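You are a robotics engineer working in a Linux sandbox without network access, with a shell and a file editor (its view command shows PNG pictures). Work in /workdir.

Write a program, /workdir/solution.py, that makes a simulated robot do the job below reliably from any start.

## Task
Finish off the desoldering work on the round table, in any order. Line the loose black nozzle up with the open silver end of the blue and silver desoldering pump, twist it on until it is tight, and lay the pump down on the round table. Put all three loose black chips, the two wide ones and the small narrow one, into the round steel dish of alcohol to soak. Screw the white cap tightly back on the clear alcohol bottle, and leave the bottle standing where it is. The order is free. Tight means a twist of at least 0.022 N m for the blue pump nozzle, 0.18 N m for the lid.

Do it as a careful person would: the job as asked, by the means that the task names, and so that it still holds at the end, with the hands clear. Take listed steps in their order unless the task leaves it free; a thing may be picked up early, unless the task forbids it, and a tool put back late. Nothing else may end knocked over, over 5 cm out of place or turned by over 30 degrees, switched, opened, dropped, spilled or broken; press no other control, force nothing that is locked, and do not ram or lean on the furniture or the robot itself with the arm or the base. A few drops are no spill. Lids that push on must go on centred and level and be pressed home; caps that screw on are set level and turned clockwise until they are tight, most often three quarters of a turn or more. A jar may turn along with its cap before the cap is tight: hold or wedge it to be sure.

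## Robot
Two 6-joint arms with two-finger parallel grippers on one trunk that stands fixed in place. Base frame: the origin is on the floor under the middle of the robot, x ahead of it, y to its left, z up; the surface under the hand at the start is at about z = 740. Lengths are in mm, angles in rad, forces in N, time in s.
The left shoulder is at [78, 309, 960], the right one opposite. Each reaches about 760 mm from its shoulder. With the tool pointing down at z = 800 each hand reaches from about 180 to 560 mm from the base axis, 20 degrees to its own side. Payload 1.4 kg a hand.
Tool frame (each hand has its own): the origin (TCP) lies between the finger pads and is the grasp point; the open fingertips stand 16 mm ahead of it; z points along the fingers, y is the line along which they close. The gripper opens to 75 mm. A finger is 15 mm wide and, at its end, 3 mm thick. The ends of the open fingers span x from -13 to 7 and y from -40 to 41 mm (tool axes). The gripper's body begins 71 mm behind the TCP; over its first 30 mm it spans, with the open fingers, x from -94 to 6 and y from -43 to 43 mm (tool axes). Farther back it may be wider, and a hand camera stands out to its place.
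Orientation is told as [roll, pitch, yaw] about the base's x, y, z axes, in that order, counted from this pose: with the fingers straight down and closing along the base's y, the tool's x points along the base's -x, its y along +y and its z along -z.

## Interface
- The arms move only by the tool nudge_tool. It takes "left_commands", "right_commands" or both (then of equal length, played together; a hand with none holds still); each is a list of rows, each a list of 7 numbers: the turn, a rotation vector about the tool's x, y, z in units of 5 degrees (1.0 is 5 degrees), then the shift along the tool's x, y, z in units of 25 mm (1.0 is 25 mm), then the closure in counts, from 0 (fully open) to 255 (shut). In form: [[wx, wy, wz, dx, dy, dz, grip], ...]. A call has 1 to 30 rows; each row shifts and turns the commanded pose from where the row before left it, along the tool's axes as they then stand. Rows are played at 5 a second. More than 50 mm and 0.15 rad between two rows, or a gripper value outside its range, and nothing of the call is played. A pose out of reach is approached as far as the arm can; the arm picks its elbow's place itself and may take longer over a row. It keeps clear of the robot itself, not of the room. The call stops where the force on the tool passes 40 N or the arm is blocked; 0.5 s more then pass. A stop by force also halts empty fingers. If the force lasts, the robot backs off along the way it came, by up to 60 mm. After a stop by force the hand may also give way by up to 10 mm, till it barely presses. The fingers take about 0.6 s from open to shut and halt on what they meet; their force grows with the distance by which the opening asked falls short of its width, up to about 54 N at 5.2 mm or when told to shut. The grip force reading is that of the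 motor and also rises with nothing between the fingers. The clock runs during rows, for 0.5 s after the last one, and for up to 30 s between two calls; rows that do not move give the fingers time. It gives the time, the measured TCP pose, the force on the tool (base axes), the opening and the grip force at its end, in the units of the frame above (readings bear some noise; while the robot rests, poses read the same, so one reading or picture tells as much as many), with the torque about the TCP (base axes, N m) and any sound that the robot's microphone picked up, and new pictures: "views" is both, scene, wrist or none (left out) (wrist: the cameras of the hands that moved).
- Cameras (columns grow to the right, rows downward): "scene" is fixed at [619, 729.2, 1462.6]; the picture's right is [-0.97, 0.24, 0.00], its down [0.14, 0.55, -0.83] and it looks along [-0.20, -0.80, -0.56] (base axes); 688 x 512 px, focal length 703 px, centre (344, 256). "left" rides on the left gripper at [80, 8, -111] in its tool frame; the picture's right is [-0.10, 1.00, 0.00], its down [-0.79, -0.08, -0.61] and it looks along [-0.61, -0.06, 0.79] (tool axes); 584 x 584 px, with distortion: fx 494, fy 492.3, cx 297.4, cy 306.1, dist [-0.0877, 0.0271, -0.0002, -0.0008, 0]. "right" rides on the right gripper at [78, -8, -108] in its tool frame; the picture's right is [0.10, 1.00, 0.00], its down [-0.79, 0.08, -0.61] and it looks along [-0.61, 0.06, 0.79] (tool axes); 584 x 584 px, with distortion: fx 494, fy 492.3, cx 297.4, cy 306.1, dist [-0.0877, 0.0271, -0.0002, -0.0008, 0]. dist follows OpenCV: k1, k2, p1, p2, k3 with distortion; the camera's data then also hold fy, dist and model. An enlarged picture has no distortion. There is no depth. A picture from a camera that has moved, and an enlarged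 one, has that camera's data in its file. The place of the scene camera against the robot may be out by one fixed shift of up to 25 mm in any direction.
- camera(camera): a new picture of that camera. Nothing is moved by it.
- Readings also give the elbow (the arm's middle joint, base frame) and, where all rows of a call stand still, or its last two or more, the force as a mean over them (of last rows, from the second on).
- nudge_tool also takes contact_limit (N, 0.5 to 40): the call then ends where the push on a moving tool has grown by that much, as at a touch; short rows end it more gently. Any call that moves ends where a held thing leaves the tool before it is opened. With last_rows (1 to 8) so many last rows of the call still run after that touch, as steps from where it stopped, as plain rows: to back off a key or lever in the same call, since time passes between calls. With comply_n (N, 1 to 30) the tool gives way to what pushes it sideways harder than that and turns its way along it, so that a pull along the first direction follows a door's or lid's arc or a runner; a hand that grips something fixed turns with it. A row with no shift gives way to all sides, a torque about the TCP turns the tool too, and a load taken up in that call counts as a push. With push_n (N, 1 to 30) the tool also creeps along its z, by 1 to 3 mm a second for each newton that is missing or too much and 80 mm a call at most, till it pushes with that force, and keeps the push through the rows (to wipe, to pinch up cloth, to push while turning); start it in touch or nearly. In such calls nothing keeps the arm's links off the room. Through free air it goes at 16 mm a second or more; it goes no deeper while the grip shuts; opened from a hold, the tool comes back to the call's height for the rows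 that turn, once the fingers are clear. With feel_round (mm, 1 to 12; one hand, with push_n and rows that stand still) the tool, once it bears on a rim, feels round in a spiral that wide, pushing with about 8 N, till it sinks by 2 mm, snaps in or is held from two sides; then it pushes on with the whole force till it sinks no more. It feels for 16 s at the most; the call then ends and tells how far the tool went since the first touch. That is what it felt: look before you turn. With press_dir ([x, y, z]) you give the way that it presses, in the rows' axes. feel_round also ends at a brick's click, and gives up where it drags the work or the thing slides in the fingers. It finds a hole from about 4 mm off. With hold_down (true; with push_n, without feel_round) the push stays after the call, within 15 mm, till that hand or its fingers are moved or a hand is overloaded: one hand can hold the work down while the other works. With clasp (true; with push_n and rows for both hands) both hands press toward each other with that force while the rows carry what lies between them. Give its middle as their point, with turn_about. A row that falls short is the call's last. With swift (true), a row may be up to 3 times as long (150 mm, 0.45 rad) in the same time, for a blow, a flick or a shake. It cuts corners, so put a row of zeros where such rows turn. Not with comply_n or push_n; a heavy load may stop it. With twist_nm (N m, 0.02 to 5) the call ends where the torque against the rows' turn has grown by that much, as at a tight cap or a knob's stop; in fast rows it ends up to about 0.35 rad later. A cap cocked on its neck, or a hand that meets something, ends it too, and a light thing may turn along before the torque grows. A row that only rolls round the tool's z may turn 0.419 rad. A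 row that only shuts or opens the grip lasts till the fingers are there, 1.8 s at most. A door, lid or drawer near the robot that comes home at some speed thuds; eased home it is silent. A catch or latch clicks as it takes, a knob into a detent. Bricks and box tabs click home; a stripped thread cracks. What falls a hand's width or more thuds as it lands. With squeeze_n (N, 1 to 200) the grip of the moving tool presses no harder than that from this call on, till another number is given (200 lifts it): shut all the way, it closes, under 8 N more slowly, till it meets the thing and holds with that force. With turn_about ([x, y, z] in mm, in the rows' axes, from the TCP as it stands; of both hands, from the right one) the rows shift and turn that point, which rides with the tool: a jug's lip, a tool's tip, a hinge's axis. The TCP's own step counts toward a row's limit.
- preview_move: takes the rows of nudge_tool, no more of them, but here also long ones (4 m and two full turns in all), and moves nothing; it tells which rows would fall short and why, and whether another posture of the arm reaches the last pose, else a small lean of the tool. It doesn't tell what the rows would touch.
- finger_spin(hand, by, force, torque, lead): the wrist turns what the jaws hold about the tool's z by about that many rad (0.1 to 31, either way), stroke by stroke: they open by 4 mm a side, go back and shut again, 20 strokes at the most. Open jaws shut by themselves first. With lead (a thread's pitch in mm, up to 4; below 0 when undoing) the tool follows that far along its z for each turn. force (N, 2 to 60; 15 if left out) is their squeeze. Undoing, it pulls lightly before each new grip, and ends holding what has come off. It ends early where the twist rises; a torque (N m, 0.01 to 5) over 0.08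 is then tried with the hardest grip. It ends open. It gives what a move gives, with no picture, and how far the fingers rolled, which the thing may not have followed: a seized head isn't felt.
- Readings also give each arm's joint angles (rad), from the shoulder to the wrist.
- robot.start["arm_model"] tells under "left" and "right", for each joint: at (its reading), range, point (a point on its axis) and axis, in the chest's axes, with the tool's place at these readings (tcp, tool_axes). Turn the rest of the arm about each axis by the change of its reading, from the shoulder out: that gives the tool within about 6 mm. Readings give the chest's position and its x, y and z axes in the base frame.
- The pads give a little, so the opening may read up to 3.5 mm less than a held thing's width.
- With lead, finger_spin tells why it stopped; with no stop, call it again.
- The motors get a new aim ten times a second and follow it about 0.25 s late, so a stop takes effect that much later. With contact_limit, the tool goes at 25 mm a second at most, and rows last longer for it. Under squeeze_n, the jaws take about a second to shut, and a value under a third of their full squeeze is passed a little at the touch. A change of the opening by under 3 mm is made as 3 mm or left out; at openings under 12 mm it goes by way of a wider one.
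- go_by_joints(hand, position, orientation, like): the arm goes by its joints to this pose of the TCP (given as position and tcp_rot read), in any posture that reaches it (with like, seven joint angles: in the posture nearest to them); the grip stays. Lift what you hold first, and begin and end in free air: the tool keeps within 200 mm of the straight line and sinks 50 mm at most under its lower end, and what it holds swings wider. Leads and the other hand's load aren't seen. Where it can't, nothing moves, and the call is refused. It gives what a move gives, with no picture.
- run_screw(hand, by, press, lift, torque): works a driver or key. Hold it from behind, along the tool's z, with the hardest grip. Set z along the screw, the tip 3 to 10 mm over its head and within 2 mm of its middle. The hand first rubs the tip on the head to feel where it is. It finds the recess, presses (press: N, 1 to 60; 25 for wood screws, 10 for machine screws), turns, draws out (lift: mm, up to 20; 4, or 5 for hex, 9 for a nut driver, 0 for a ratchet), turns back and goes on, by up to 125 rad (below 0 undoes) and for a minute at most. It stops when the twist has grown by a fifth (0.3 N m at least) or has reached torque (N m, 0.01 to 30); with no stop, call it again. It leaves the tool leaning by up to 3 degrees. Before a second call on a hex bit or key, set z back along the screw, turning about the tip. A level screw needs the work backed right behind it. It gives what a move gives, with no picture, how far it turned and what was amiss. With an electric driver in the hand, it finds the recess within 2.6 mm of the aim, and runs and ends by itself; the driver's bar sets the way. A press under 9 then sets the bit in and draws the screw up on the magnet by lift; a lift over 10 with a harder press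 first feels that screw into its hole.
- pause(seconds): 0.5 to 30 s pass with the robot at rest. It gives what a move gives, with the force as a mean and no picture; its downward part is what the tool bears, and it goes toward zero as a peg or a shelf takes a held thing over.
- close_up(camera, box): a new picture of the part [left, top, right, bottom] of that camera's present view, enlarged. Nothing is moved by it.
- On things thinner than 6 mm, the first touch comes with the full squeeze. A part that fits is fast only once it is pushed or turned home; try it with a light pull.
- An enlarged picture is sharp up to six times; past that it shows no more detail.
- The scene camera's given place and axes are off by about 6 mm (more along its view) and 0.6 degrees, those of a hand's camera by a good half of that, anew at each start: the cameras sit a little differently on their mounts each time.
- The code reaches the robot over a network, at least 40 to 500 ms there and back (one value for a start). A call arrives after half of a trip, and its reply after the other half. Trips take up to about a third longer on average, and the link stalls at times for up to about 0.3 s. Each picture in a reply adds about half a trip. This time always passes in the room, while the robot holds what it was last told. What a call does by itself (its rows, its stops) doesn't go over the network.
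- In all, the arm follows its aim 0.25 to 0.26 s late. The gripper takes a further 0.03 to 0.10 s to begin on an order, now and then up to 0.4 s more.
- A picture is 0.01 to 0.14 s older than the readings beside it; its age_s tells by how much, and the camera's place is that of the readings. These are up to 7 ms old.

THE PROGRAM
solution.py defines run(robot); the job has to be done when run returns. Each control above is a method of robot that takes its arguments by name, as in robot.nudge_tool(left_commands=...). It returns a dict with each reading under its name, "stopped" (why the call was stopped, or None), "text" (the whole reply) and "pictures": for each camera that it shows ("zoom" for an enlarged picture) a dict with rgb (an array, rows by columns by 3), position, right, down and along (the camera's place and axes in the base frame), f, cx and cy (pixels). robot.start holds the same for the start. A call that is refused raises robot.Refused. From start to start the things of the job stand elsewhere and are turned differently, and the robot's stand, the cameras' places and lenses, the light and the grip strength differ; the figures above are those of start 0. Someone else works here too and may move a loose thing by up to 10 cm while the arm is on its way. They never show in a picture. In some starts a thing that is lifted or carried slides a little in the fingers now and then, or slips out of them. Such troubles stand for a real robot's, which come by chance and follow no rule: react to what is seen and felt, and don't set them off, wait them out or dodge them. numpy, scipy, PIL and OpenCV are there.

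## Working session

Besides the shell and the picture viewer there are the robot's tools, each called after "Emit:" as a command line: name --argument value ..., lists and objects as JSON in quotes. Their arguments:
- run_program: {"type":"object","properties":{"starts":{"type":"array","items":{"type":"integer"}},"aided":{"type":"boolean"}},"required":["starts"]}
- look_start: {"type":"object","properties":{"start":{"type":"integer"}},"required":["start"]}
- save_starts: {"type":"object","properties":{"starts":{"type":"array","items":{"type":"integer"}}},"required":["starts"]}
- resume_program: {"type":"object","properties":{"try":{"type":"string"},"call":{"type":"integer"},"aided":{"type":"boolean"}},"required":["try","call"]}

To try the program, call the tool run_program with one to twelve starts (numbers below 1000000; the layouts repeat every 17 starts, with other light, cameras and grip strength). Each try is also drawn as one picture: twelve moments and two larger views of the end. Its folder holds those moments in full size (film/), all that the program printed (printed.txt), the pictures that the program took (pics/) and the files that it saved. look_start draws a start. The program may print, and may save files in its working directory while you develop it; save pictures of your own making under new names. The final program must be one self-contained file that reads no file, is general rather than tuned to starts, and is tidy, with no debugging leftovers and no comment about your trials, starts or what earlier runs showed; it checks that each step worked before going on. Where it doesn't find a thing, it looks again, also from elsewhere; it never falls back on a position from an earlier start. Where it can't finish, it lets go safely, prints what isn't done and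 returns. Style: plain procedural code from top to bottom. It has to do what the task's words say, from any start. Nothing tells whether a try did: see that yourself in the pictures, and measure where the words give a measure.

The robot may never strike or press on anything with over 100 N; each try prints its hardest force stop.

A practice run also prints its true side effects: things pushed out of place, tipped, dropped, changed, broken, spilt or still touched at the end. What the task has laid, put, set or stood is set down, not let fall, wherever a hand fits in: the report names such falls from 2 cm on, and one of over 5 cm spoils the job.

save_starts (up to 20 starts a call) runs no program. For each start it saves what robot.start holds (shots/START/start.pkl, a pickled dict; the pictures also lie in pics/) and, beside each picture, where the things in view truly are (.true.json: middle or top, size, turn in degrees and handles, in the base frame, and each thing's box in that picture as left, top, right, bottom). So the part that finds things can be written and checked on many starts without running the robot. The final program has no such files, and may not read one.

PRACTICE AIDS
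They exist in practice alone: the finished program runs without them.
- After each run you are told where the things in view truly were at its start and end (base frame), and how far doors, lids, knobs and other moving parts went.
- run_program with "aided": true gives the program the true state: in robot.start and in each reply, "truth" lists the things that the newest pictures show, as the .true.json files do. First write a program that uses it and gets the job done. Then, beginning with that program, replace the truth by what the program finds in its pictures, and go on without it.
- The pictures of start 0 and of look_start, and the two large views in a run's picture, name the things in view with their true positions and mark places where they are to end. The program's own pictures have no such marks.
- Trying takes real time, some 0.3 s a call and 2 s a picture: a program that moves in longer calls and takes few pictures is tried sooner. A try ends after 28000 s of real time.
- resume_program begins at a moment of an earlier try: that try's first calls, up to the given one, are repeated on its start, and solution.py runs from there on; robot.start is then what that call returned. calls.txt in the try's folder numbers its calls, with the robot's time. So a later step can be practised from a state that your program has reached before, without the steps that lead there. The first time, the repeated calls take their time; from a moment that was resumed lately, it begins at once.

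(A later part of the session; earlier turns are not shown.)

```bash
cd /workdir/dev/p; cat h_fit.py i_space.py j_look.py k_pick.py l_screw.py
```

```text
# ---------------------------------------------------------------- fitting round things to their edges

def outline(view, origin, axis, shape):
    """Points on the edges that a round thing shows to a view, and the edges' directions there.

    Each entry of shape is (kind, radius, place along the axis[, second place]); kind is a
    "whole" ring, its "near" or "far" part, or the two "sides" of a cylinder.
    """
    towards = view["C"] - origin
    towards = towards - axis * (towards @ axis)
    front, across = unit(towards), np.cross(axis, unit(towards))
    points, directions = [], []
    for kind, radius, *along in shape:
        limit = np.arccos(min(radius / norm(towards), 0.9))
        if kind == "sides":
            places, angles = np.tile(np.linspace(*along, 12), 2), np.repeat([limit, -limit], 12)
        else:
            angles = {"whole": np.linspace(-np.pi, np.pi, 48, endpoint=False), "near": np.linspace(-limit, limit, 24),
                      "far": np.linspace(limit, 2 * np.pi - limit, 24)}[kind]
            places = np.full(len(angles), along[0])
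        spokes = np.outer(np.cos(angles), front) + np.outer(np.sin(angles), across)
        points.append(origin + np.outer(places, axis) + radius * spokes)
        directions.append(np.tile(axis, (len(angles), 1)) if kind == "sides" else np.cross(axis, spokes))
    return np.vstack(points), np.vstack(directions)


def edge_normals(view, points, directions):
    """The pixels of an outline's points, the outline's normals there, and the size of a pixel in mm."""
    pixels = project(view, points)
    tangents = project(view, points + 0.1 * directions) - pixels
    normals = tangents[:, ::-1] * [1, -1] / (np.linalg.norm(tangents, axis=1)[:, None] + 1e-9)
    return pixels, normals, norm(points.mean(0) - view["C"]) / view["K"][0, 0]


def edge_scores(view, points, directions, shifts):
    """For each of some shifts of an outline, how well it then lies on edges."""
    _, normals, pixel_size = edge_normals(view, points, directions)
    tone = np.sqrt(blur(view["tone"], 0.25 / pixel_size))
    pixels = project(view, points + shifts[:, None])
    sides = [(pixels + side / pixel_size * normals).astype(np.float32) for side in (-0.4, 0.4)]
    inner, outer = (cv2.remap(tone, side, None, cv2.INTER_LINEAR, borderMode=cv2.BORDER_REPLICATE) for side in sides)
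    strength = np.linalg.norm(outer - inner, axis=2) * cv2.remap(view["free"], sides[0], None, cv2.INTER_LINEAR)
    return (strength / (strength + 0.06)).mean(1)


def find_edges(view, points, directions, reach):
    """For points of an outline: the nearby edge's pixel, its normal in mm per pixel, and its weight."""
    pixels, normals, pixel_size = edge_normals(view, points, directions)
    steps = np.arange(-int(reach / pixel_size) - 3, int(reach / pixel_size) + 4)
    profiles, free = 0, 1
    for slide in (-2, -1, 0, 1, 2):
        places = ((pixels + slide * normals[:, ::-1] * [1, -1])[:, None] + steps[:, None] * normals[:, None]).astype(np.float32)
        profiles = profiles + cv2.remap(view["tone"], places[..., 0], places[..., 1], cv2.INTER_LINEAR) / 5
        free = free * cv2.remap(view["free"], places[..., 0], places[..., 1], cv2.INTER_LINEAR)
    profiles = np.sqrt(cv2.GaussianBlur(profiles, (5, 1), 0.9))
    strength = np.linalg.norm(profiles[:, 2:] - profiles[:, :-2], axis=2) * (free[:, 1:-1] > 0.99)
    favoured = np.minimum(strength, 0.05 + 0.2 * strength) * np.exp(-0.5 * (steps[1:-1] * pixel_size / reach) ** 2)
    best = favoured[:, 1:-1].argmax(1) + 1
    before, peak, after = (strength[np.arange(len(best)), best + k] for k in (-1, 0, 1))
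    offsets = steps[best + 1] + np.clip(0.5 * (after - before) / np.maximum(2 * peak - after - before, 1e-6), -1, 1)
    return pixels + offsets[:, None] * normals, normals * pixel_size, peak / (peak + 0.03)


def fit_round(views, shape, origin, axis, spread):
    """Place a round thing by its edges.  Returns its origin, its axis and the share of edges that agree.

    spread tells how far the origin (three values, mm) and the axis (rad) may be from the guess.
    """
    axis = unit(axis)
    tilts = np.linalg.svd(axis[None])[2][1:]

    def placed(x):
        return origin + x[:3] * spread[:3], unit(axis + spread[3] * x[3:] @ tilts)

    def misfit(x):
        return np.concatenate([((project(view, outline(view, *placed(x), shape)[0]) - pixels) * normals).sum(1)
                               for view, (pixels, normals, _) in zip(views, edges)])

    steps = np.arange(-3 * spread[:3].max(), 3 * spread[:3].max(), 0.4)
    starts = np.array(list(product(steps, steps))) @ np.linalg.pinv(views[0]["R"][:, :2].T * spread[:3]).T
    starts = starts[np.linalg.norm(starts, axis=1) < 3]
    scores = np.mean([edge_scores(view, *outline(view, origin, axis, shape), starts * spread[:3]) for view in views], 0)
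    x = np.r_[starts[np.argmax(scores - 0.004 * (starts ** 2).sum(1))], 0, 0]
    for reach in (1.2, 0.7, 0.5):
        edges = [find_edges(view, *outline(view, *placed(x), shape), reach) for view in views]
        weights, limit = np.concatenate([edge[2] for edge in edges]), 0.5 * reach
        x = x + least_squares(lambda change: np.r_[weights * limit * np.tanh(misfit(x + change) / limit), 0.3 * (x + change)],
                              np.zeros(5), max_nfev=15).x
    return *placed(x), float(np.mean((np.abs(misfit(x)) < 0.3) & (weights > 0.35)))


def from_tool(view):
    """A hand's view in that hand's tool frame."""
    return dict(view, C=arms[view["hand"]]["eye"], R=arms[view["hand"]]["eye_axes"])


# ---------------------------------------------------------------- keeping clear

CLUTTER_HEIGHT = 32.0              # the tools and leads that lie about stay under this
CAMERA = np.array([87.0, 0.0, -122.0])


def hand_points(width):
    """Points all over a hand that is open by width, in its tool frame."""
    points = []
    for z in np.arange(TIP, -70, -5.0):
        back, thick = (np.interp(-z, -FINGER[:, 0], FINGER[:, k]) for k in (1, 2))
        points += [[x, side * (width / 2 + y), z]
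                   for x, y, side in product(np.linspace(7, back, int((7 - back) / 12) + 2), (0, thick), (-1, 1))]
    points += product(np.linspace(7, -94, 7), np.linspace(-44, 44, 7), (-58, -100, -150, -200))
    points += [CAMERA + [27, 35, 27] * unit(way) for way in product((-1, 0, 1), repeat=3) if any(way)]
    return np.array(points + [[30, 0, -115]])


def body_points(thing):
    """Points all over a thing as it lies on the table."""
    return np.array([place + radius * heading(angle) + height * UP for place, radius, top in footprint(thing)
                     for angle in np.arange(8) * np.pi / 4 for height in (0, top)])


def obstacles(leave_out=None):
    """The things on the table as upright tubes: x, y, inner radius, outer radius, height."""
    return np.array([[*place[:2], -np.inf, radius, height] for thing in state["things"] if thing is not leave_out
                     for place, radius, height in footprint(thing)]).reshape(-1, 5)


def room(points, tubes):
    """How far points stay from the tubes."""
    radial = np.linalg.norm(points[:, None, :2] - tubes[:, :2], axis=2)
    beside = np.maximum(radial - tubes[:, 3], tubes[:, 2] - radial)
    return np.maximum(beside, points[:, 2:] - TABLE_Z - tubes[:, 4]).min(initial=np.inf)


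def edge_room(points):
    return TABLE_RADIUS - np.linalg.norm((points - state["table"])[..., :2], axis=-1)


def map_clutter(views):
    """Note where the table bears anything but the things of the job."""
    grid = region(state["table"], TABLE_RADIUS, 2.0, 8.0)
    seen = features(views, grid)
    other = cv2.morphologyEx((seen["other"] * seen["known"] > 0.8).astype(np.uint8), cv2.MORPH_OPEN, np.ones((2, 2)))
    points = grid[::2, ::2][other[::2, ::2] > 0]
    tubes = obstacles()
    apart = np.linalg.norm(points[:, None, :2] - tubes[:, :2], axis=2) > tubes[:, 3] + np.clip(0.7 * tubes[:, 4], 12, 35)
    state["clutter"] = cKDTree(points[apart.all(1) & (edge_room(points) > 18), :2])


def clutter_room(points):
    """How far the low ones of some points stay from the clutter."""
    return state["clutter"].query(points[points[:, 2] < TABLE_Z + CLUTTER_HEIGHT, :2])[0].min(initial=np.inf)


def raised(hand, q, level):
    position, rotation = true_chain(hand, q)[:2]
    return q if position[2] >= level else solve_joints(hand, np.r_[position[:2], level], rotation, q)[0]


def hand_and_load(hand):
    """Points all over a hand and what it holds, in its tool frame."""
    held = arms[hand]["held"]
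    return np.vstack([hand_points(opening(hand))] + ([held["points"]] if held else []))


def go(hand, q):
    """Go up, across and down to the joint readings q, no higher than it takes to pass over everything."""
    if q is None:
        raise Trouble(f"the {hand} arm cannot reach a place it needs")
    position, rotation = tool_pose(other_than(hand))
    other_hand = [[x, y, -np.inf, 8, z - TABLE_Z] for x, y, z in position + hand_and_load(other_than(hand))[::3] @ rotation.T]
    tubes = np.vstack([obstacles(), other_hand, [0, 0, -np.inf, np.inf, CLUTTER_HEIGHT]])
    points, start, options = hand_and_load(hand), read_joints(hand), []
    for level in np.arange(TABLE_Z + 60, TABLE_Z + 320, 20):
        first, last = raised(hand, start, level), raised(hand, q, level)
        poses = [true_chain(hand, joints)[:2] for joints in np.linspace(first, last, 30)]
        free = min(room(position + points @ rotation.T, tubes) for position, rotation in poses)
        options.append((free - level / 100, first, last))
        if free > 18:
            break
    _, first, last = max(options, key=lambda option: option[0])
    if first is not start:
        line(hand, *true_chain(hand, first)[:2])
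    swing(hand, last, 0.6 if arms[hand]["held"] else 1.0)
    if last is not q:
        line(hand, *true_chain(hand, q)[:2])


def travel(hand, position, rotation):
    go(hand, posture(hand, position, rotation, 0.01))


def park(hand):
    side = 1.0 if hand == "left" else -1.0
    travel(hand, np.array([235.0, side * 400, 1010.0]), attitude(side * 0.5))


# ---------------------------------------------------------------- keeping track of the things

KINDS = ["dish", "bottle", "cap", "pump", "nozzle", "wide chip", "wide chip", "narrow chip"]

# How well a thing must match when it is sought in several pictures.
FOUND = {"dish": 0.45, "bottle": 0.33, "cap": 0.6, "pump": 0.54, "nozzle": 0.7, "wide chip": 0.55, "narrow chip": 0.75}

# How well it must match in one picture from close by, and within how many mm of its place.
STILL_THERE = {"dish": (0.35, 8), "bottle": (0.5, 8), "cap": (0.65, 5), "pump": (0.3, 8), "nozzle": (0.65, 5),
               "wide chip": (0.35, 4), "narrow chip": (0.55, 4)}

# The edges of the round things, as fit_round takes them, from the middle of the foot or the mouth.
SHAPES = {
    "cap": [("far", 13.6, 15.5), ("near", 14.0, 0.0)],
    "bottle": [("whole", 24.85, 70.1), ("sides", 26.05, 30, 88), ("far", 25.4, 94.9), ("near", 13.7, 116)],
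    "cap on bottle": [("sides", 13.8, 2, 14), ("near", 13.8, 0), ("near", 13.6, 15.5)],
    "nozzle": [("near", 9.84, 0), ("far", 9.96, 4.67), ("whole", 1.99, 26.3), ("whole", 0.9, 26.3),
               ("sides", 3.18, 13, 21), ("near", 3.2, 10.5)],
    "mouth": [("whole", 9.25, 0), ("sides", 9.5, -15, -40), ("near", 9.9, -10.35)],
}


def find_all(views, kinds):
    """Find things of some kinds on the table."""
    state["things"] = []
    for kind in kinds:
        thing = find(views, kind, state["table"], TABLE_RADIUS + 10, state["things"])
        if thing["score"] >= FOUND[kind]:
            state["things"].append(thing)
    map_clutter(views)


def look_over_table():
    """New pictures of the whole table, by both hands and the scene camera."""
    views = []
    for hand in HANDS:
        views += [register(view) or view for view in survey_views(hand)]
        park(hand)
    views += [scene_close_up(state["table"] + [-110, dy, 0], 210) for dy in (-130, 130)]
    return [prepare(view) for view in views]


def thing_of(kind):
    for thing in state["things"]:
        if thing["kind"] == kind:
            return thing
    raise Trouble(f"the {kind} was not found")


def zoom_on(view, point, reach):
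    """An enlarged part of a hand's view that was just taken."""
    half = reach * view["K"][0, 0] / norm(point - view["C"])
    centre = np.clip(project(view, point), half, len(view["rgb"]) - half)
    zoom = prepare(dict(hand_view(view["hand"], [*(centre - half), *(centre + half)]), C=view["C"], R=view["R"]))
    return dict(zoom, free=np.ones_like(zoom["free"]))


def sight(hand, thing):
    """Make sure from close by that a thing is still in its place.  Returns the hand's view."""
    kind, place, view = thing["kind"], thing["place"], prepare(look(hand))
    if kind in SHAPES:
        height, reach = (85, 50) if kind == "bottle" else (10, 30)
        zoom = zoom_on(view, at_height(place, height), reach)
        place, _, score = fit_round([zoom], SHAPES[kind], place, UP, np.array([2.5, 2.5, 0.01, 0.003]))
    else:
        seen = find([view], kind, place, 12) if kind in RINGS else refine_flat([view], thing, 12)
        place, score = seen["place"], seen["score"]
    least, slack = STILL_THERE[kind]
    if score < least or norm(place - thing["place"]) > slack:
        raise Trouble(f"the {kind} is not where it was")
    if kind in RINGS or kind in SHAPES:
        thing["place"] = place
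    return view


# ---------------------------------------------------------------- picking up and setting down

HOVER = 60.0
# For each kind: its width between the fingers, their gap over the table, and their squeeze in N.
GRIPS = {"cap": (27.5, 2.0, 30), "nozzle": (19.7, 2.0, 15), "pump": (19.0, 2.0, 45),
         "wide chip": (31.0, 0.8, 20), "narrow chip": (19.0, 0.8, 20)}
PUMP_GRIP = 28.0                   # the pump is held this far from its middle, clear of its button
PUMP_HALF = 76.5


def grasp_pose(thing, way):
    """The tool's pose for holding a thing on the table in a way (hand, yaw against the thing's, lean)."""
    _, yaw, lean = way
    rotation = attitude(thing["yaw"] + yaw, lean)
    point = thing["place"] - (PUMP_GRIP * heading(thing["yaw"]) if thing["kind"] == "pump" else 0)
    position = point - rotation @ [0.5 + np.clip(8 * lean, -5, 5), 0, TIP]
    position[2] = TABLE_Z + GRIPS[thing["kind"]][1] - min((rotation @ [x, 0, TIP])[2] for x in (7, -6))
    return position, rotation


def grasp_cost(thing, way):
    """How awkward a grasp is; infinite if it is out of reach or the hand would touch something."""
    position, rotation = grasp_pose(thing, way)
    q = posture(way[0], position, rotation)
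    if q is None or posture(way[0], position + HOVER * UP, rotation, 0.03) is None:
        return np.inf
    points = position + hand_points(GRIPS[thing["kind"]][0] + 16) @ rotation.T
    free = room(points, obstacles(thing))
    if free < 1:
        return np.inf
    return 2 * max(15 - free, 0) + 2 * max(8 - clutter_room(points), 0) + abs(q[5]) + 10 * max(0.9 - q[2], 0)


def best_way(thing, ways):
    """Of ways (hand, yaw, lean), which are listed with a cost of their own, the best for taking a thing."""
    cost, way = min(((cost + grasp_cost(thing, way), way) for cost, way in ways), default=(np.inf, None))
    if cost == np.inf:
        raise Trouble(f"the {thing['kind']} cannot be reached")
    return way


def any_yaw(hand, lean):
    return [(0, (hand, yaw, lean)) for yaw in np.arange(24) * np.pi / 12]


def pick_up(thing, way):
    """Take a thing off the table, looking on the way."""
    hand, _, lean = way
    width, _, squeeze = GRIPS[thing["kind"]]
    position, rotation = grasp_pose(thing, way)
    travel(hand, position + HOVER * UP, rotation)
    set_grip(hand, width + 16)
    sight(hand, thing)
    position, rotation = grasp_pose(thing, way)
    line(hand, position + 30 * UP, rotation)
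    settle(hand, position + 28 * UP, rotation, 2.5)
    line(hand, position + 7 * UP, rotation, 7)
    sight(hand, thing)
    position, rotation = grasp_pose(thing, way)
    settle(hand, position + 3 * UP, rotation)
    line(hand, position, rotation, 2, touching=True)
    set_grip(hand, 0, squeeze)
    if abs(opening(hand) - width + 0.7) > 2.5:
        raise Trouble(f"the fingers missed the {thing['kind']}")
    position, rotation = tool_pose(hand)
    position = position + rotation[:, 1] * (rotation[:, 1] @ (grasp_pose(thing, way)[0] - position))
    thing.update(way=way, lean=lean, width=opening(hand), points=(body_points(thing) - position) @ rotation,
                 foot=(thing["place"] - position) @ rotation, axis=UP @ rotation)
    state["things"] = [other for other in state["things"] if other is not thing]
    arms[hand]["held"] = thing
    line(hand, position + 20 * UP, rotation, 5)


def let_go(hand, width):
    arms[hand]["held"] = None
    set_grip(hand, width)


def set_down(hand):
    """Set what a hand holds down on a free part of the table, near where it was taken."""
    thing = arms[hand]["held"]
    places = []
    for dx, dy, yaw in product((0, -30, 30, -60, 60, -100, 100), (0, -30, 30, -60, 60, -100, 100), (0, -0.6, 0.6)):
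        there = dict(thing, place=thing["place"] + [dx, dy, 0], yaw=thing["yaw"] + yaw)
        position, rotation = grasp_pose(there, thing["way"])
        points = position + thing["points"] @ rotation.T
        free = min(room(points, obstacles()), clutter_room(points), edge_room(points).min() - 15)
        places.append((3 * max(15 - free, 0) + np.hypot(dx, dy) / 20 + 3 * abs(yaw), there))
    places.sort(key=lambda entry: entry[0])
    there = min(places[:40], key=lambda entry: entry[0] + grasp_cost(entry[1], thing["way"]))[1]
    position, rotation = grasp_pose(there, thing["way"])
    travel(hand, position + HOVER * UP, rotation)
    look(hand)
    line(hand, position + 10 * UP, rotation, 10)
    settle(hand, position + 6 * UP, rotation, 2.0, 2)
    line(hand, position - UP, rotation, 2, touching=True)
    let_go(hand, thing["width"] + 16)
    state["things"].append(there)
    line(hand, position + HOVER * UP, rotation)


# ---------------------------------------------------------------- screwing things on

def hold_of(lean, foot):
    """How an upright thing sits in a hand that leans by so much and has it at a point of its tool frame."""
    return dict(lean=lean, foot=np.array(foot, float), axis=UP @ attitude(0, lean))


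def aligned(hold, yaw, point, axis=UP):
    """The tool's pose, at about a yaw, that has the foot of a held thing at a point and along an axis."""
    rotation = attitude(yaw, hold["lean"])
    rotation = turn(np.cross(rotation @ hold["axis"], axis)) @ rotation
    return point - rotation @ hold["foot"], rotation


def yaws_round(hand, point):
    return bearing(hand, point) + np.linspace(2.8, -2.8, 43)


def reached(hand, hold, point, yaws, back):
    """For each of some yaws, whether a hand can have a held thing at a point, and draw back from there."""
    poses = [aligned(hold, yaw, point) for yaw in yaws]
    return np.array([posture(hand, position, rotation) is not None
                     and posture(hand, position - back * rotation[:, 2], rotation) is not None for position, rotation in poses])


def draw_back(hand, distance):
    position, rotation = tool_pose(hand)
    line(hand, position - distance * rotation[:, 2], rotation, 10)


def longest_stroke(yaws, allowed):
    """The first and the last of the longest unbroken run of allowed yaws."""
    best = run = []
    for yaw, good in zip(yaws, allowed):
        run = run + [yaw] if good else []
        best = max(best, run, key=len)
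    return (best[0], best[-1]) if best else (0.0, 0.0)


def stroke_range(hand, point, lean):
    """The highest and the lowest yaw between which a hand can turn with its fingertips at a point."""
    yaws = yaws_round(hand, point)
    return longest_stroke(yaws, reached(hand, hold_of(lean, [0, 0, TIP]), point, yaws, 30))


def foot_of(hand, hold):
    position, rotation = tool_pose(hand)
    return position + rotation @ hold["foot"]


def yaw_of(hand):
    """The tool's present yaw, as the angle within half a turn of its bearing."""
    position, rotation = tool_pose(hand)
    towards = bearing(hand, position)
    return towards + wrap(np.arctan2(-rotation[0, 1], rotation[1, 1]) - towards)


def measure_hold(hand, view, thing, height_spread):
    """Find how a round thing sits between the fingers."""
    zoom = from_tool(zoom_on(view, foot_of(hand, thing) + 10 * UP, 30))
    foot, axis, agree = fit_round([zoom], SHAPES[thing["kind"]], thing["foot"], thing["axis"], np.array([3.0, 0.7, height_spread, 0.05]))
    if agree < 0.6:
        raise Trouble(f"the {thing['kind']} sits askew in the {hand} hand")
    thing.update(foot=foot, axis=axis)


def twist(hand, hold, point, axis, yaw, torque=None):
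    """Turn the tool to a yaw about an axis through a point.  True if it met the given torque on the way."""
    q, path, now = read_joints(hand), [], yaw_of(hand)
    for share in np.linspace(now, yaw, int(abs(yaw - now) / 0.12) + 2)[1:]:
        q = solve_joints(hand, *aligned(hold, share, point, axis), q)[0]
        path.append(q)
    return play(hand, path, touching=True, twist_nm=torque) if torque else play(hand, path)
```

```bash
cd /workdir/dev/p; cat m_cap.py n_nozzle.py o_chips.py p_run.py y_log.py
```

```text
# ---------------------------------------------------------------- the cap

RIM = 132.5                        # heights on the bottle: its rim, and the foot of the cap on the thread
SEAT = 122.0
BOTTLE_WIDTH = 52.5
BOTTLE_HOLD = hold_of(-1.0, [0.5, 0, 10])    # from the side, with the camera above the hand
BOTTLE_HOLD_HEIGHT = 76.0
STAND_OFF = 55.0
CAP_TWIST = 0.26


def plan_capping(bottle, cap):
    """The hand and its lean for bringing the cap, and a yaw at the bottle from which it sees much of the table."""
    hands = sorted(HANDS, key=lambda hand: norm(bottle["place"] - arms[hand]["points"][0]))
    for lean, hand in product((0.19, 0.3, 0.4, 0.5), hands):
        first, last = stroke_range(hand, at_height(bottle["place"], RIM), lean)
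        if first - last >= 0.8 and any(grasp_cost(cap, way) < np.inf for _, way in any_yaw(hand, lean)):
            inward = state["table"] - bottle["place"]
            return hand, lean, max(np.linspace(first - 0.4, last + 0.4, 20), key=lambda yaw: heading(yaw) @ inward)
    raise Trouble("no hand reaches both the cap and the bottle")


def seat_cap(hand, cap, bottle, yaw):
    """Set the cap level on the neck, so that it sinks down to the thread."""
    travel(hand, *aligned(cap, yaw, at_height(bottle["place"], RIM + 25)))
    measure_hold(hand, sight(hand, bottle), cap, 1.0)
    for attempt in range(24):
        if attempt % 3 == 0:
            line(hand, *aligned(cap, yaw, at_height(bottle["place"], RIM + 7)), 5)
            measure_hold(hand, sight(hand, bottle), cap, 0.5)
        neck = at_height(bottle["place"], RIM) + 0.3 * (attempt // 4) * heading(2.4 * attempt)
        settle(hand, *aligned(cap, yaw, neck + 3 * UP), 0.8, 6)
        line(hand, *aligned(cap, yaw, neck - 6 * UP), 2, touching=True)
        if foot_of(hand, cap)[2] < neck[2] - 3:
            line(hand, *aligned(cap, yaw, at_height(neck, SEAT - 2)), 2, touching=True)
            if foot_of(hand, cap)[2] < TABLE_Z + SEAT + 3:
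                return
        line(hand, *aligned(cap, yaw, neck + 6 * UP), 3)
    raise Trouble("the cap does not sink onto the bottle's neck")


def put_cap_on():
    bottle, cap = thing_of("bottle"), thing_of("cap")
    hand, lean, yaw = plan_capping(bottle, cap)
    pick_up(cap, best_way(cap, any_yaw(hand, lean)))
    seat_cap(hand, cap, bottle, yaw)
    let_go(hand, 50)
    state["loose"].remove("cap")
    draw_back(hand, 40)


def plan_tightening(bottle):
    """One hand's yaw for holding the bottle, and the other's hold and strokes for turning the cap from the side."""
    holder, turner = sorted(HANDS, key=lambda hand: norm(bottle["place"] - arms[hand]["points"][0]))
    body, neck, tubes = at_height(bottle["place"], BOTTLE_HOLD_HEIGHT), at_height(bottle["place"], SEAT), obstacles(bottle)

    def points_at(hold, yaw, point, width):
        position, rotation = aligned(hold, yaw, point)
        return position + hand_points(width) @ rotation.T

    yaws = yaws_round(holder, body)
    holds = [(yaw, points_at(BOTTLE_HOLD, yaw, body, 75)) for yaw in yaws[reached(holder, BOTTLE_HOLD, body, yaws, STAND_OFF)]]
    options, yaws = [], yaws_round(turner, neck)
    for lean in (0.8, 1.0, 1.15, 1.3):
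        wrench = hold_of(lean, (2 * heading(0) - 11 * UP) @ attitude(0, lean))
        hands = [points_at(wrench, yaw, neck, 55) for yaw in yaws]
        allowed = reached(turner, wrench, neck, yaws, STAND_OFF) & [room(points, tubes) > 12 for points in hands]
        for hold_yaw, holding in holds:
            if min(room(holding, tubes), clutter_room(holding)) > 8:
                tree = cKDTree(holding)
                first, last = longest_stroke(yaws, [good and tree.query(points)[0].min() > 22 for good, points in zip(allowed, hands)])
                cost = -min(first - last, 1.3) + 0.5 * abs(lean - 1.1) + 0.1 * abs(wrap(hold_yaw - (first + last) / 2))
                options.append((cost, hold_yaw, wrench, first, max(last, first - 1.4)))
    if not options or min(option[0] for option in options) > -0.2:
        raise Trouble("there is no room for both hands at the bottle")
    return holder, *min(options, key=lambda option: option[0])[1:]


def hold_bottle(hand, bottle, yaw):
    """Take the standing bottle by its body."""
    position, rotation = aligned(BOTTLE_HOLD, yaw, at_height(bottle["place"], BOTTLE_HOLD_HEIGHT))
    travel(hand, position - STAND_OFF * rotation[:, 2], rotation)
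    sight(hand, bottle)
    position, rotation = aligned(BOTTLE_HOLD, yaw, at_height(bottle["place"], BOTTLE_HOLD_HEIGHT))
    settle(hand, position - 45 * rotation[:, 2], rotation, 2.0, 3)
    line(hand, position, rotation, 8)
    look(hand)
    settle(hand, position, rotation)
    set_grip(hand, 0, 30)
    if abs(opening(hand) - BOTTLE_WIDTH + 1) > 3:
        raise Trouble("the fingers missed the bottle")


def find_cap_on_bottle(hand, foot, spread):
    """The foot of the cap on the bottle, seen from the side."""
    zoom = zoom_on(hand_view(hand), foot + 8 * UP, 24 + 3 * spread)
    foot, _, agree = fit_round([zoom], SHAPES["cap on bottle"], foot, UP, np.array([spread, spread, spread, 0.02]))
    if agree < 0.5:
        raise Trouble("the cap was not seen on the bottle")
    return foot


def tighten_cap():
    """Hold the bottle with one hand and turn the cap with the other until it is tight."""
    bottle = thing_of("bottle")
    holder, hold_yaw, wrench, first, last = plan_tightening(bottle)
    turner = other_than(holder)
    hold_bottle(holder, bottle, hold_yaw)
    foot = at_height(bottle["place"], SEAT)
    position, rotation = aligned(wrench, first, foot)
    travel(turner, position - STAND_OFF * rotation[:, 2], rotation)
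    set_grip(turner, 55)
    foot = find_cap_on_bottle(turner, foot, 4.0)
    for _ in range(int(9 / (first - last))):
        line(turner, *aligned(wrench, first, foot), 8)
        foot = find_cap_on_bottle(turner, foot, 2.0)
        settle(turner, *aligned(wrench, first, foot))
        set_grip(turner, 0, 38)
        if abs(opening(turner) - GRIPS["cap"][0] + 0.7) > 2.5:
            raise Trouble("the fingers missed the cap on the bottle")
        tight = twist(turner, wrench, foot - 2 * UP, UP, last, CAP_TWIST)
        set_grip(turner, 55)
        if tight:
            break
        twist(turner, wrench, foot, UP, first)
    draw_back(turner, STAND_OFF)
    set_grip(holder, 75)
    draw_back(holder, STAND_OFF)
    if not tight:
        raise Trouble("the cap did not get tight")


# ---------------------------------------------------------------- the nozzle

NOZZLE_LEAN = 0.19                 # with this lean the wrist alone turns the fingertips about the upright
NOZZLE_TWIST = 0.05
NOZZLE_HOLD = hold_of(NOZZLE_LEAN, [1.5, 0, 18.5])


def upright_pose(hand, mouth, roll):
    """The pose in which a hand holds the pump upright with its silver end at a point."""
    rotation = attitude(bearing(hand, mouth) + roll, np.pi / 2)
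    return mouth - rotation @ [PUMP_GRIP - PUMP_HALF, 0, 8], rotation


def plan_meeting(holder, turner):
    """Where the pump's mouth is to be held for the other hand, and the holder's roll."""
    pump = np.array([[x, y, 8 + z] for x in (-50, 0, 50, 115) for y in (-12, 12) for z in (-12, 12)])
    points = np.vstack([hand_points(20), pump])
    options = []
    for x, y, roll in product(np.arange(300, 461, 20), np.arange(-160, 161, 20), (-0.3, 0.0, 0.3)):
        mouth = np.array([x, y, TABLE_Z + 212.0])
        reach = norm((mouth - arms[turner]["points"][0])[:2])
        position, rotation = upright_pose(holder, mouth, roll)
        if 300 < reach < 420 and posture(holder, position, rotation, 0.12) is not None:
            free = room(position + points @ rotation.T, obstacles())
            options.append((3 * max(40 - free, 0) + max(100 - edge_room(mouth), 0) + abs(reach - 360) / 5 + 10 * abs(roll), x, y, roll))
    if not options:
        raise Trouble("there is no room to hold the pump upright")
    _, x, y, roll = min(options)
    return np.array([x, y, TABLE_Z + 212.0]), roll


def find_mouth(turner, mouth, yaws):
    """The middle and the axis of the upright pump's mouth, from three sides."""
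    zooms = []
    for yaw in yaws:
        travel(turner, *aligned(NOZZLE_HOLD, yaw, mouth + 32 * UP))
        zooms.append(zoom_on(look(turner), mouth, 35))
    heights = mouth[2] - TABLE_Z + np.arange(-12, 13, 2.0)
    found = [(*find_rings(zooms, [(height, 9.5)], mouth, 12, 0.6), height) for height in heights]
    place, _, height = max(found, key=lambda entry: entry[1])
    mouth, axis, agree = fit_round(zooms, SHAPES["mouth"], at_height(place, height), UP, np.array([2, 2, 2, 0.1]))
    if agree < 0.45:
        raise Trouble("the pump's mouth was not found")
    return mouth, axis


def mouth_of(holder):
    """Where the mouth of the held pump is, and its axis, by the holder's readings."""
    position, rotation = tool_pose(holder)
    pump = arms[holder]["held"]
    return position + rotation @ pump["mouth"], rotation @ pump["bore"]


def note_mouth(holder, mouth, axis):
    position, rotation = tool_pose(holder)
    arms[holder]["held"].update(mouth=(mouth - position) @ rotation, bore=axis @ rotation)


def start_thread(holder, turner, nozzle, yaw):
    """Set the nozzle on the mouth and turn it until a light pull shows that the thread has taken."""
    for depth in (3, 5, 5, 7):
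        mouth, axis = mouth_of(holder)
        line(turner, *aligned(nozzle, yaw_of(turner), mouth + 20 * axis, axis))
        twist(turner, nozzle, mouth + 20 * axis, axis, yaw)
        view = look(turner)
        measure_hold(turner, view, nozzle, 1.0)
        mouth, axis, agree = fit_round([zoom_on(view, mouth, 35)], SHAPES["mouth"], mouth, axis, np.array([2, 2, 0.5, 0.02]))
        if agree < 0.5:
            raise Trouble("the pump's mouth is not where it was")
        note_mouth(holder, mouth, axis)
        line(turner, *aligned(nozzle, yaw, mouth + 5 * axis, axis), 5)
        settle(turner, *aligned(nozzle, yaw, mouth + 3 * axis, axis), 1.0)
        line(turner, *aligned(nozzle, yaw, mouth - depth * axis, axis), 2, touching=True)
        twist(turner, nozzle, mouth - depth * axis, axis, yaw - 1.4, NOZZLE_TWIST)
        line(turner, *aligned(nozzle, yaw_of(turner), mouth + 9 * axis, axis), 4, touching=True)
        if (foot_of(turner, nozzle) - mouth_of(holder)[0]) @ axis < 3.5:
            line(turner, *aligned(nozzle, yaw_of(turner), mouth, axis), 4, touching=True)
            return
    raise Trouble("the nozzle's thread does not take")


def grip_nozzle_on_pump(holder, turner, yaw):
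    """Bring the open fingers round the nozzle on the pump at a yaw, and shut them."""
    mouth, axis = mouth_of(holder)
    twist(turner, NOZZLE_HOLD, mouth + 3 * axis, axis, yaw)
    zoom = zoom_on(look(turner), mouth, 35)
    foot, axis, agree = fit_round([zoom], SHAPES["nozzle"], mouth, axis, np.array([2, 2, 0.5, 0.02]))
    if agree < 0.6:
        raise Trouble("the nozzle is not on the pump")
    settle(turner, *aligned(NOZZLE_HOLD, yaw, foot, axis), 1.0)
    set_grip(turner, 0, GRIPS["nozzle"][2])
    if abs(opening(turner) - GRIPS["nozzle"][0] + 0.7) > 2:
        raise Trouble("the fingers missed the nozzle on the pump")
    return foot, axis


def screw_on_nozzle():
    """Hold the pump upright in one hand and screw the nozzle on with the other."""
    pump = thing_of("pump")
    way = best_way(pump, [(20 * abs(skew), (hand, np.pi + skew, 0.0)) for hand in HANDS for skew in (0, -0.12, 0.12, -0.24, 0.24)])
    holder, turner = way[0], other_than(way[0])
    if "nozzle" in state["loose"]:
        nozzle = thing_of("nozzle")
        pick_up(nozzle, best_way(nozzle, any_yaw(turner, NOZZLE_LEAN)))
        waiting = at_height(state["table"] + [-110, 190 if turner == "left" else -190, 0], 80)
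        travel(turner, waiting, attitude(bearing(turner, waiting), NOZZLE_LEAN))
    pick_up(pump, way)
    mouth, roll = plan_meeting(holder, turner)
    travel(holder, *upright_pose(holder, mouth, roll))
    settle(holder, *upright_pose(holder, mouth, roll), 2.0, 3)
    first, last = stroke_range(turner, mouth, NOZZLE_LEAN)
    note_mouth(holder, *find_mouth(turner, mouth, np.linspace(last + 0.4, first, 3)))
    tight = False
    if "nozzle" in state["loose"]:
        start_thread(holder, turner, nozzle, first)
        state["loose"].remove("nozzle")
        arms[turner]["held"] = None
        tight = twist(turner, nozzle, *mouth_of(holder), last, NOZZLE_TWIST)
    set_grip(turner, 40)
    for _ in range(int(12 / (first - last))):
        if tight:
            break
        tight = twist(turner, NOZZLE_HOLD, *grip_nozzle_on_pump(holder, turner, first), last, NOZZLE_TWIST)
        set_grip(turner, 40)
    draw_back(turner, 45)
    park(turner)
    set_down(holder)
    if not tight:
        raise Trouble("the nozzle did not get tight")


# ---------------------------------------------------------------- the chips

DISH_INNER = 41.0
DISH_FLOOR = 2.0
CHIP_OUTLINES = {"wide chip": (15.5, -17.5, 11.0), "narrow chip": (9.5, -4.0, 4.0)}    # half length, least and most y


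def chip_points(chip):
    half, low, high = CHIP_OUTLINES[chip["kind"]]
    along, across = heading(chip["yaw"]), heading(chip["yaw"] + np.pi / 2)
    return np.array([chip["place"] + x * along + y * across
                     for x, y in product(np.linspace(-half, half, 7), np.linspace(low, high, 7))])


def plan_release(hand, chip, outline_in_hand, dish):
    """A pose low in the dish, clear of its wall, from which the chip comes to lie beside the others."""
    wall = np.array([[*dish["place"][:2], DISH_INNER, *SIZES["dish"]]])
    points = np.vstack([hand_points(chip["width"] + 8), outline_in_hand])
    soaking = cKDTree(state["soaking"] + dish["place"][:2])
    spots = [np.zeros(3)] + [radius * heading(angle) for radius in (7, 14, 21) for angle in np.arange(12) * np.pi / 6]
    options = []
    for roll, tilt in product(np.linspace(-1.8, 1.8, 13), (0.0, -0.15, 0.15, 0.3)):
        rotation = attitude(bearing(hand, dish["place"]) + roll, chip["lean"] + tilt)
        offsets, corners = points @ rotation.T, outline_in_hand @ rotation.T
        middle = np.r_[corners.mean(0)[:2], corners[:, 2].min()]
        if posture(hand, at_height(dish["place"], 70) - middle, rotation, 0.15) is None:
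            continue
        for spot, drop in product(spots, (4.0, 9.0, 14.0)):
            position = at_height(dish["place"] + spot, DISH_FLOOR + drop) - middle
            free = min(room(position + offsets, wall), room(position + offsets, obstacles(dish)) - 5)
            overlap = np.mean(soaking.query((position + corners)[:, :2])[0] < 4)
            cost = 8 * max(4.5 - free, 0) + 25 * overlap + 0.4 * drop + 15 * abs(tilt) - 0.3 * norm(spot)
            options.append((cost, position, rotation))
    if not options:
        raise Trouble("the dish cannot be reached")
    return min(options, key=lambda option: option[0])[1:]


def soak_chip(kind):
    """Take a chip off the table and let it go low in the dish."""
    chip, dish = thing_of(kind), thing_of("dish")
    ways = [(15 * abs(lean - 0.25) + 30 * abs(skew), (hand, yaw + skew, lean))
            for hand, yaw, lean, skew in product(HANDS, (-np.pi / 2, np.pi / 2), (0.0, 0.25, 0.4, 0.55), (0, -0.25, 0.25))
            if norm((dish["place"] - arms[hand]["points"][0])[:2]) < 490 + 170 * (lean + 0.15)]
    way = best_way(chip, ways)
    hand = way[0]
    pick_up(chip, way)
    outline_in_hand = (chip_points(chip) - chip["place"]) @ grasp_pose(chip, chip["way"])[1] + chip["foot"]
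    position, rotation = plan_release(hand, chip, outline_in_hand, dish)
    before = dish["place"]
    travel(hand, position + 65 * UP, rotation)
    sight(hand, dish)
    position = position + dish["place"] - before
    settle(hand, position + 50 * UP, rotation, 1.5)
    line(hand, position + 25 * UP, rotation, 8)
    settle(hand, position + 20 * UP, rotation, 1.5, 2)
    line(hand, position + 4 * UP, rotation, 8, touching=True)
    line(hand, position, rotation, 2, touching=True)
    let_go(hand, chip["width"] + 7)
    state["soaking"] = np.vstack([state["soaking"], (position + outline_in_hand @ rotation.T - dish["place"])[:, :2]])
    line(hand, position + 65 * UP, rotation, 10)
    state["loose"].remove(kind)


# ---------------------------------------------------------------- the whole job

def clear_hands():
    """Let go safely of whatever is held and take both hands away."""
    for hand in sorted(HANDS, key=lambda hand: -tool_pose(hand)[0][2]):
        if arms[hand]["held"]:
            set_down(hand)
        elif arms[hand]["grip"]:
            set_grip(hand, opening(hand) + 15)
        park(hand)
        set_grip(hand, 75)


def run(robot):
    state.update(loose=list(KINDS), soaking=np.zeros((0, 2)))
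    find_all(survey(robot), KINDS)
    steps = [("set the cap on the bottle", put_cap_on), ("screw the cap tight", tighten_cap),
             ("soak one wide chip", lambda: soak_chip("wide chip")), ("soak the other wide chip", lambda: soak_chip("wide chip")),
             ("soak the narrow chip", lambda: soak_chip("narrow chip")), ("screw the nozzle on the pump", screw_on_nozzle)]
    for name, step in steps:
        for _ in range(3):
            try:
                step()
                clear_hands()
                break
            except (Trouble, robot.Refused) as trouble:
                print(f"Could not {name}: {trouble}.")
            clear_hands()
            find_all(look_over_table(), state["loose"])
        else:
            print(f"Not done: {name}.")




import os, pickle, time, sys, traceback
np.set_printoptions(precision=1, suppress=True, linewidth=200)
LOG = []; TRACE=open('trace.txt','w'); FITS=[]
def note(*a):
    print(f"[{len(LOG)} {state['readings'].get('time_s')}]",*a,file=TRACE,flush=True)
_call = call
def call(name, **a):
    r = _call(name, **a)
    LOG.append((name, a, {k: v for k, v in r.items() if k != 'pictures'}, r.get('pictures')))
    if r.get('stopped'): note('STOP',r['stopped'][:90])
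    for l in r['text'].split('\n'):
        if 'sound' in l or 'hear' in l: note('SOUND',l)
    return r
def dump(extra=None):
    pickle.dump((state['robot'].start, LOG, extra), open('log.pkl', 'wb'))
def tr(*names):
    return [(t['name'][-8:],t.get('centre'),t.get('yaw'),t.get('tilt')) for t in state['readings'].get('truth',[]) if any(t['name'].endswith(n) for n in names)]
def say(tag,hand):
    r=state['readings']; p,R=tool_pose(hand)
    note(tag,p,'F',r[hand+'_force'],r[hand+'_moment'],'w',r[hand+'_grip_width'])
def snap(middle,reach=70): return scene_close_up(np.array(middle,float),reach)
def keep(name='state.pkl'):
    pickle.dump(({k:v for k,v in state.items() if k!='robot'},arms,state['robot'].start),open(name,'wb'))
def restore(robot,path):
    st,ar,start=pickle.load(open(path,'rb')); state.update(st); arms.update(ar); state['robot']=robot; state['readings'].update(robot.start)
def short(x):
    if isinstance(x,dict): return (x.get('kind'),short(x.get('place')),short(x.get('yaw')),short(x.get('score'))) if 'kind' in x else 'view'
    if isinstance(x,np.ndarray): return str(np.round(x,2 if np.abs(x).max()<=1 else 1).tolist()).replace(' ','') if x.size<=6 else 'M'
    if isinstance(x,(float,np.floating)): return round(float(x),2)
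    if isinstance(x,(list,tuple)): return [short(i) for i in x] if len(x)<5 else '...'
    return x
def watch(name,after=None,args=True):
    f=globals()[name]
    def g(*a,**k):
        try: r=f(*a,**k)
        except Exception as e: note(name,'RAISED',repr(e)[:150]); raise
        more=after(r,*a,**k) if after else ''
        if more!='SKIP': note(name,*(str(short(i)).replace("'",'') for i in (a if args else ())),'->',str(short(r)).replace("'",''),more)
        return r
    globals()[name]=g
def fitlog(r,views,shape,origin,axis,spread,*a,**k):
    FITS.append((len(LOG),[{k:v for k,v in w.items() if k not in('tone','free','points','pixels')} for w in views],shape,origin,axis,spread,r)); return f'{shape[0]} d={short(r[0]-origin)}'
watch('fit_round',fitlog,False)
watch('find',lambda r,*a,**k:'',False); watch('refine_flat',lambda r,v,t,*a,**k:f"d={short(r['place']-t['place'])} dyaw={r['yaw']-t['yaw']:.2f}" if len(v)==1 else 'SKIP',False); watch('best_way'); watch('plan_capping',args=False); watch('plan_meeting'); watch('set_down'); watch('stroke_range')
watch('pick_up',lambda r,t,w:f"w={t['width']} foot={short(t['foot'])}")
watch('twist',lambda r,h,*a,**k:f"{short(list(a[3:]))} F={state['readings'][h+'_force']} Mz={state['readings'][h+'_moment'][2]} off={short(foot_of(h,a[0])-a[1])} yaw={yaw_of(h):.2f} {tr('nozzle','g pump') if a[0]['lean']<.3 else tr('lid','bottle')}" if len(a)>4 else 'SKIP',False)
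watch('seat_cap',lambda r,h,c,b,*a:short(foot_of(h,c)-b['place']),False); watch('start_thread',args=False); watch('plan_release',args=False)
watch('plan_tightening',lambda r,b:short([r[0],r[1],r[2]['lean'],r[3:]]),False)
_look=look
def look(hand):
    v=_look(hand)
    if 'points' not in v: note('unregistered',hand)
    return v
_hand_view=hand_view
_play=play
def play(hand,path,touching=False,**o):
    if 'twist_nm' in o and 'truth' in state['robot'].start: o['views']='wrist'
    return _play(hand,path,touching,**o)
_find_all=find_all
def find_all(views,kinds):
    _find_all(views,kinds)
    if not os.path.exists('state.pkl'): keep()
_run=run
def run(robot):
    try: _run(robot)
    except Exception: note(traceback.format_exc()); raise
    finally: dump(FITS)
_line=line
def line(hand,position,rotation=None,step=15.0,touching=False):
    before=tool_pose(hand)[0]
    _line(hand,position,rotation,step,touching)
    if touching:
        h=arms[hand]['held']; R=tool_pose(hand)[1]
        note('touch',hand,h and h['kind'],'from',short(before-position),'miss',short(tool_pose(hand)[0]-position),'foot',h and short(foot_of(hand,h)),'F',state['readings'][hand+'_force'])
```

```bash
cd /workdir/dev; cat ld.py tr.sh build.sh mont.py; ls ../runs; ls ../runs/022*
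```

```text
from sol import *
import sol,pickle,json,sys,time,os,glob
np.set_printoptions(precision=2,suppress=True,linewidth=200)
def load(s):
    st,ar,sv,pl=pickle.load(open(f'cal/{s}.pkl','rb'))
    state.clear();state.update(st);arms.clear();arms.update(ar)
    return sv,pl
def truth(s):
    return {t['name']:t for t in json.load(open(f'../shots/{s%17}/pics/000_scene.true.json'))['things']}
STARTS=sorted(int(f[4:-4]) for f in glob.glob('cal/*.pkl'))
def save(ims,cols,name='v.png'):
    ims=[np.dstack([i]*3) if i.ndim==2 else i for i in ims]
    h=max(i.shape[0] for i in ims);w=max(i.shape[1] for i in ims)
    M=np.zeros(((len(ims)+cols-1)//cols*h,cols*w,3),np.uint8)
    for k,i in enumerate(ims): M[k//cols*h:k//cols*h+i.shape[0],k%cols*w:k%cols*w+i.shape[1]]=np.clip(i,0,255)
    cv2.imwrite(name,M[:,:,::-1])
def loadp(s):
    sv,pl=load(s)
    a,b=[prepare(v) for v in sv[1:]],[prepare(dict(v,width=75)) for v in pl]
    state['table']=find_rings(a+b,[(0,283)],state['table'],45,2.0)[0]
    return a,b
def replay(run, state_file='state.pkl'):
    """restore calibration of a run, give function to get registered view of LOG entry"""
    st,ar,start=pickle.load(open(f'../runs/{run}/{state_file}','rb')); state.clear(); state.update(st); arms.clear(); arms.update(ar)
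    start,LOG,extra=pickle.load(open(f'../runs/{run}/log.pkl','rb'))
    return LOG,extra
def logview(LOG,i,hand):
    name,a,r,pics=LOG[i]
    rd={}
    for e in LOG[:i+1]: rd.update(e[2])
    state['readings']=rd
    v=make_view(list(pics.values())[0])
    if hand=='scene': return dict(v,C=state['scene']['C'],R=state['scene']['R'])
    arms[hand]['fix']=(np.zeros(3),np.zeros(3))
    return dict(v,**camera_pose(hand,*tool_pose(hand)),hand=hand,q=read_joints(hand),width=opening(hand))
def pictures(LOG):
    return [(i,e[0],e[1].get('camera')) for i,e in enumerate(LOG) if e[3]]
def draw(v,origin,axis,shape,scale=1,reach=None,gain=1):
    im=cv2.resize(np.clip(v['rgb']*float(gain),0,255).astype(np.uint8),None,fx=scale,fy=scale,interpolation=cv2.INTER_CUBIC)
    P,D=outline(v,origin,axis,shape)
    for p in project(v,P): cv2.circle(im,tuple(int(c) for c in np.round(((p+.5)*scale-.5)*16)),16,(255,0,0),-1,cv2.LINE_AA,4)
    if reach:
        for p in find_edges(v,P,D,reach)[0]: cv2.circle(im,tuple(int(c) for c in np.round(((p+.5)*scale-.5)*16)),12,(0,255,0),-1,cv2.LINE_AA,4)
    return im
def toned(v):
    t=(v['rgb']/np.percentile(v['rgb'].reshape(-1,3),70,axis=0)).astype(np.float32); return dict(v,tone=t,free=np.ones(t.shape[:2],np.float32))
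#!/bin/bash
# tr.sh run [pattern] : compact trace
sed -e 's/\[-\?0\.0,-\?0\.0,1\.0\], //' -e 's/,740\.0\]/]/g' -e 's/,-\?0\.0\]/]/g' -e "s/salvaged//; s/'//g" -e 's/ -> None//' /workdir/runs/$1/trace.txt | grep -E "${2:-.}" | cut -c1-${3:-200}
#!/bin/bash
# build.sh experiment.py : parts + logging + experiment -> solution.py
cd /workdir/dev; cat p/[a-w]_*.py p/y_log.py "$@" > ../solution.py; cat p/[a-w]_*.py > sol.py
import sys,cv2,numpy as np
# usage: mont.py out cols scale files...
out,cols,sc=sys.argv[1],int(sys.argv[2]),float(sys.argv[3])
ims=[]
for f in sys.argv[4:]:
    im=cv2.imread(f)
    im=cv2.resize(im,None,fx=sc,fy=sc,interpolation=cv2.INTER_AREA if sc<1 else cv2.INTER_CUBIC)
    cv2.putText(im,'/'.join(f.split('/')[-3:]).replace('/pics','')[:-4],(4,14),0,0.45,(0,255,255),1)
    ims.append(im)
h=max(i.shape[0] for i in ims);w=max(i.shape[1] for i in ims)
rows=(len(ims)+cols-1)//cols
M=np.zeros((rows*h,cols*w,3),np.uint8)
for k,i in enumerate(ims):
    M[k//cols*h:k//cols*h+i.shape[0],k%cols*w:k%cols*w+i.shape[1]]=i
cv2.imwrite(out,M)
002_start2
003_start2
004_start10
004_start2
004_start4
005_start2
006_start0
006_start1
006_start10
006_start11
006_start13
006_start15
006_start3
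006_start5
006_start7
006_start8
007_start0
008_start14
009_start14
010_start14
011_start14
012_start14
012_start5
013_start14
013_start5
014_start14
015_start14
016_start14
017_start14
018_start17
018_start18
018_start22
018_start25
019_start17
019_start22
020_start17
020_start22
021_start17
021_start25
021_start30
022_start18
022_start25
022_start30
022_start31
../runs/022_start18:
calls.txt
film
film.png
log.pkl
pics
printed.txt
solution.py
state.pkl
trace.txt

../runs/022_start25:
calls.txt
film
film.png
log.pkl
pics
printed.txt
solution.py
state.pkl
trace.txt

../runs/022_start30:
calls.txt
film
film.png
log.pkl
pics
printed.txt
solution.py
state.pkl
trace.txt

../runs/022_start31:
calls.txt
film
film.png
log.pkl
pics
printed.txt
solution.py
state.pkl
trace.txt
```

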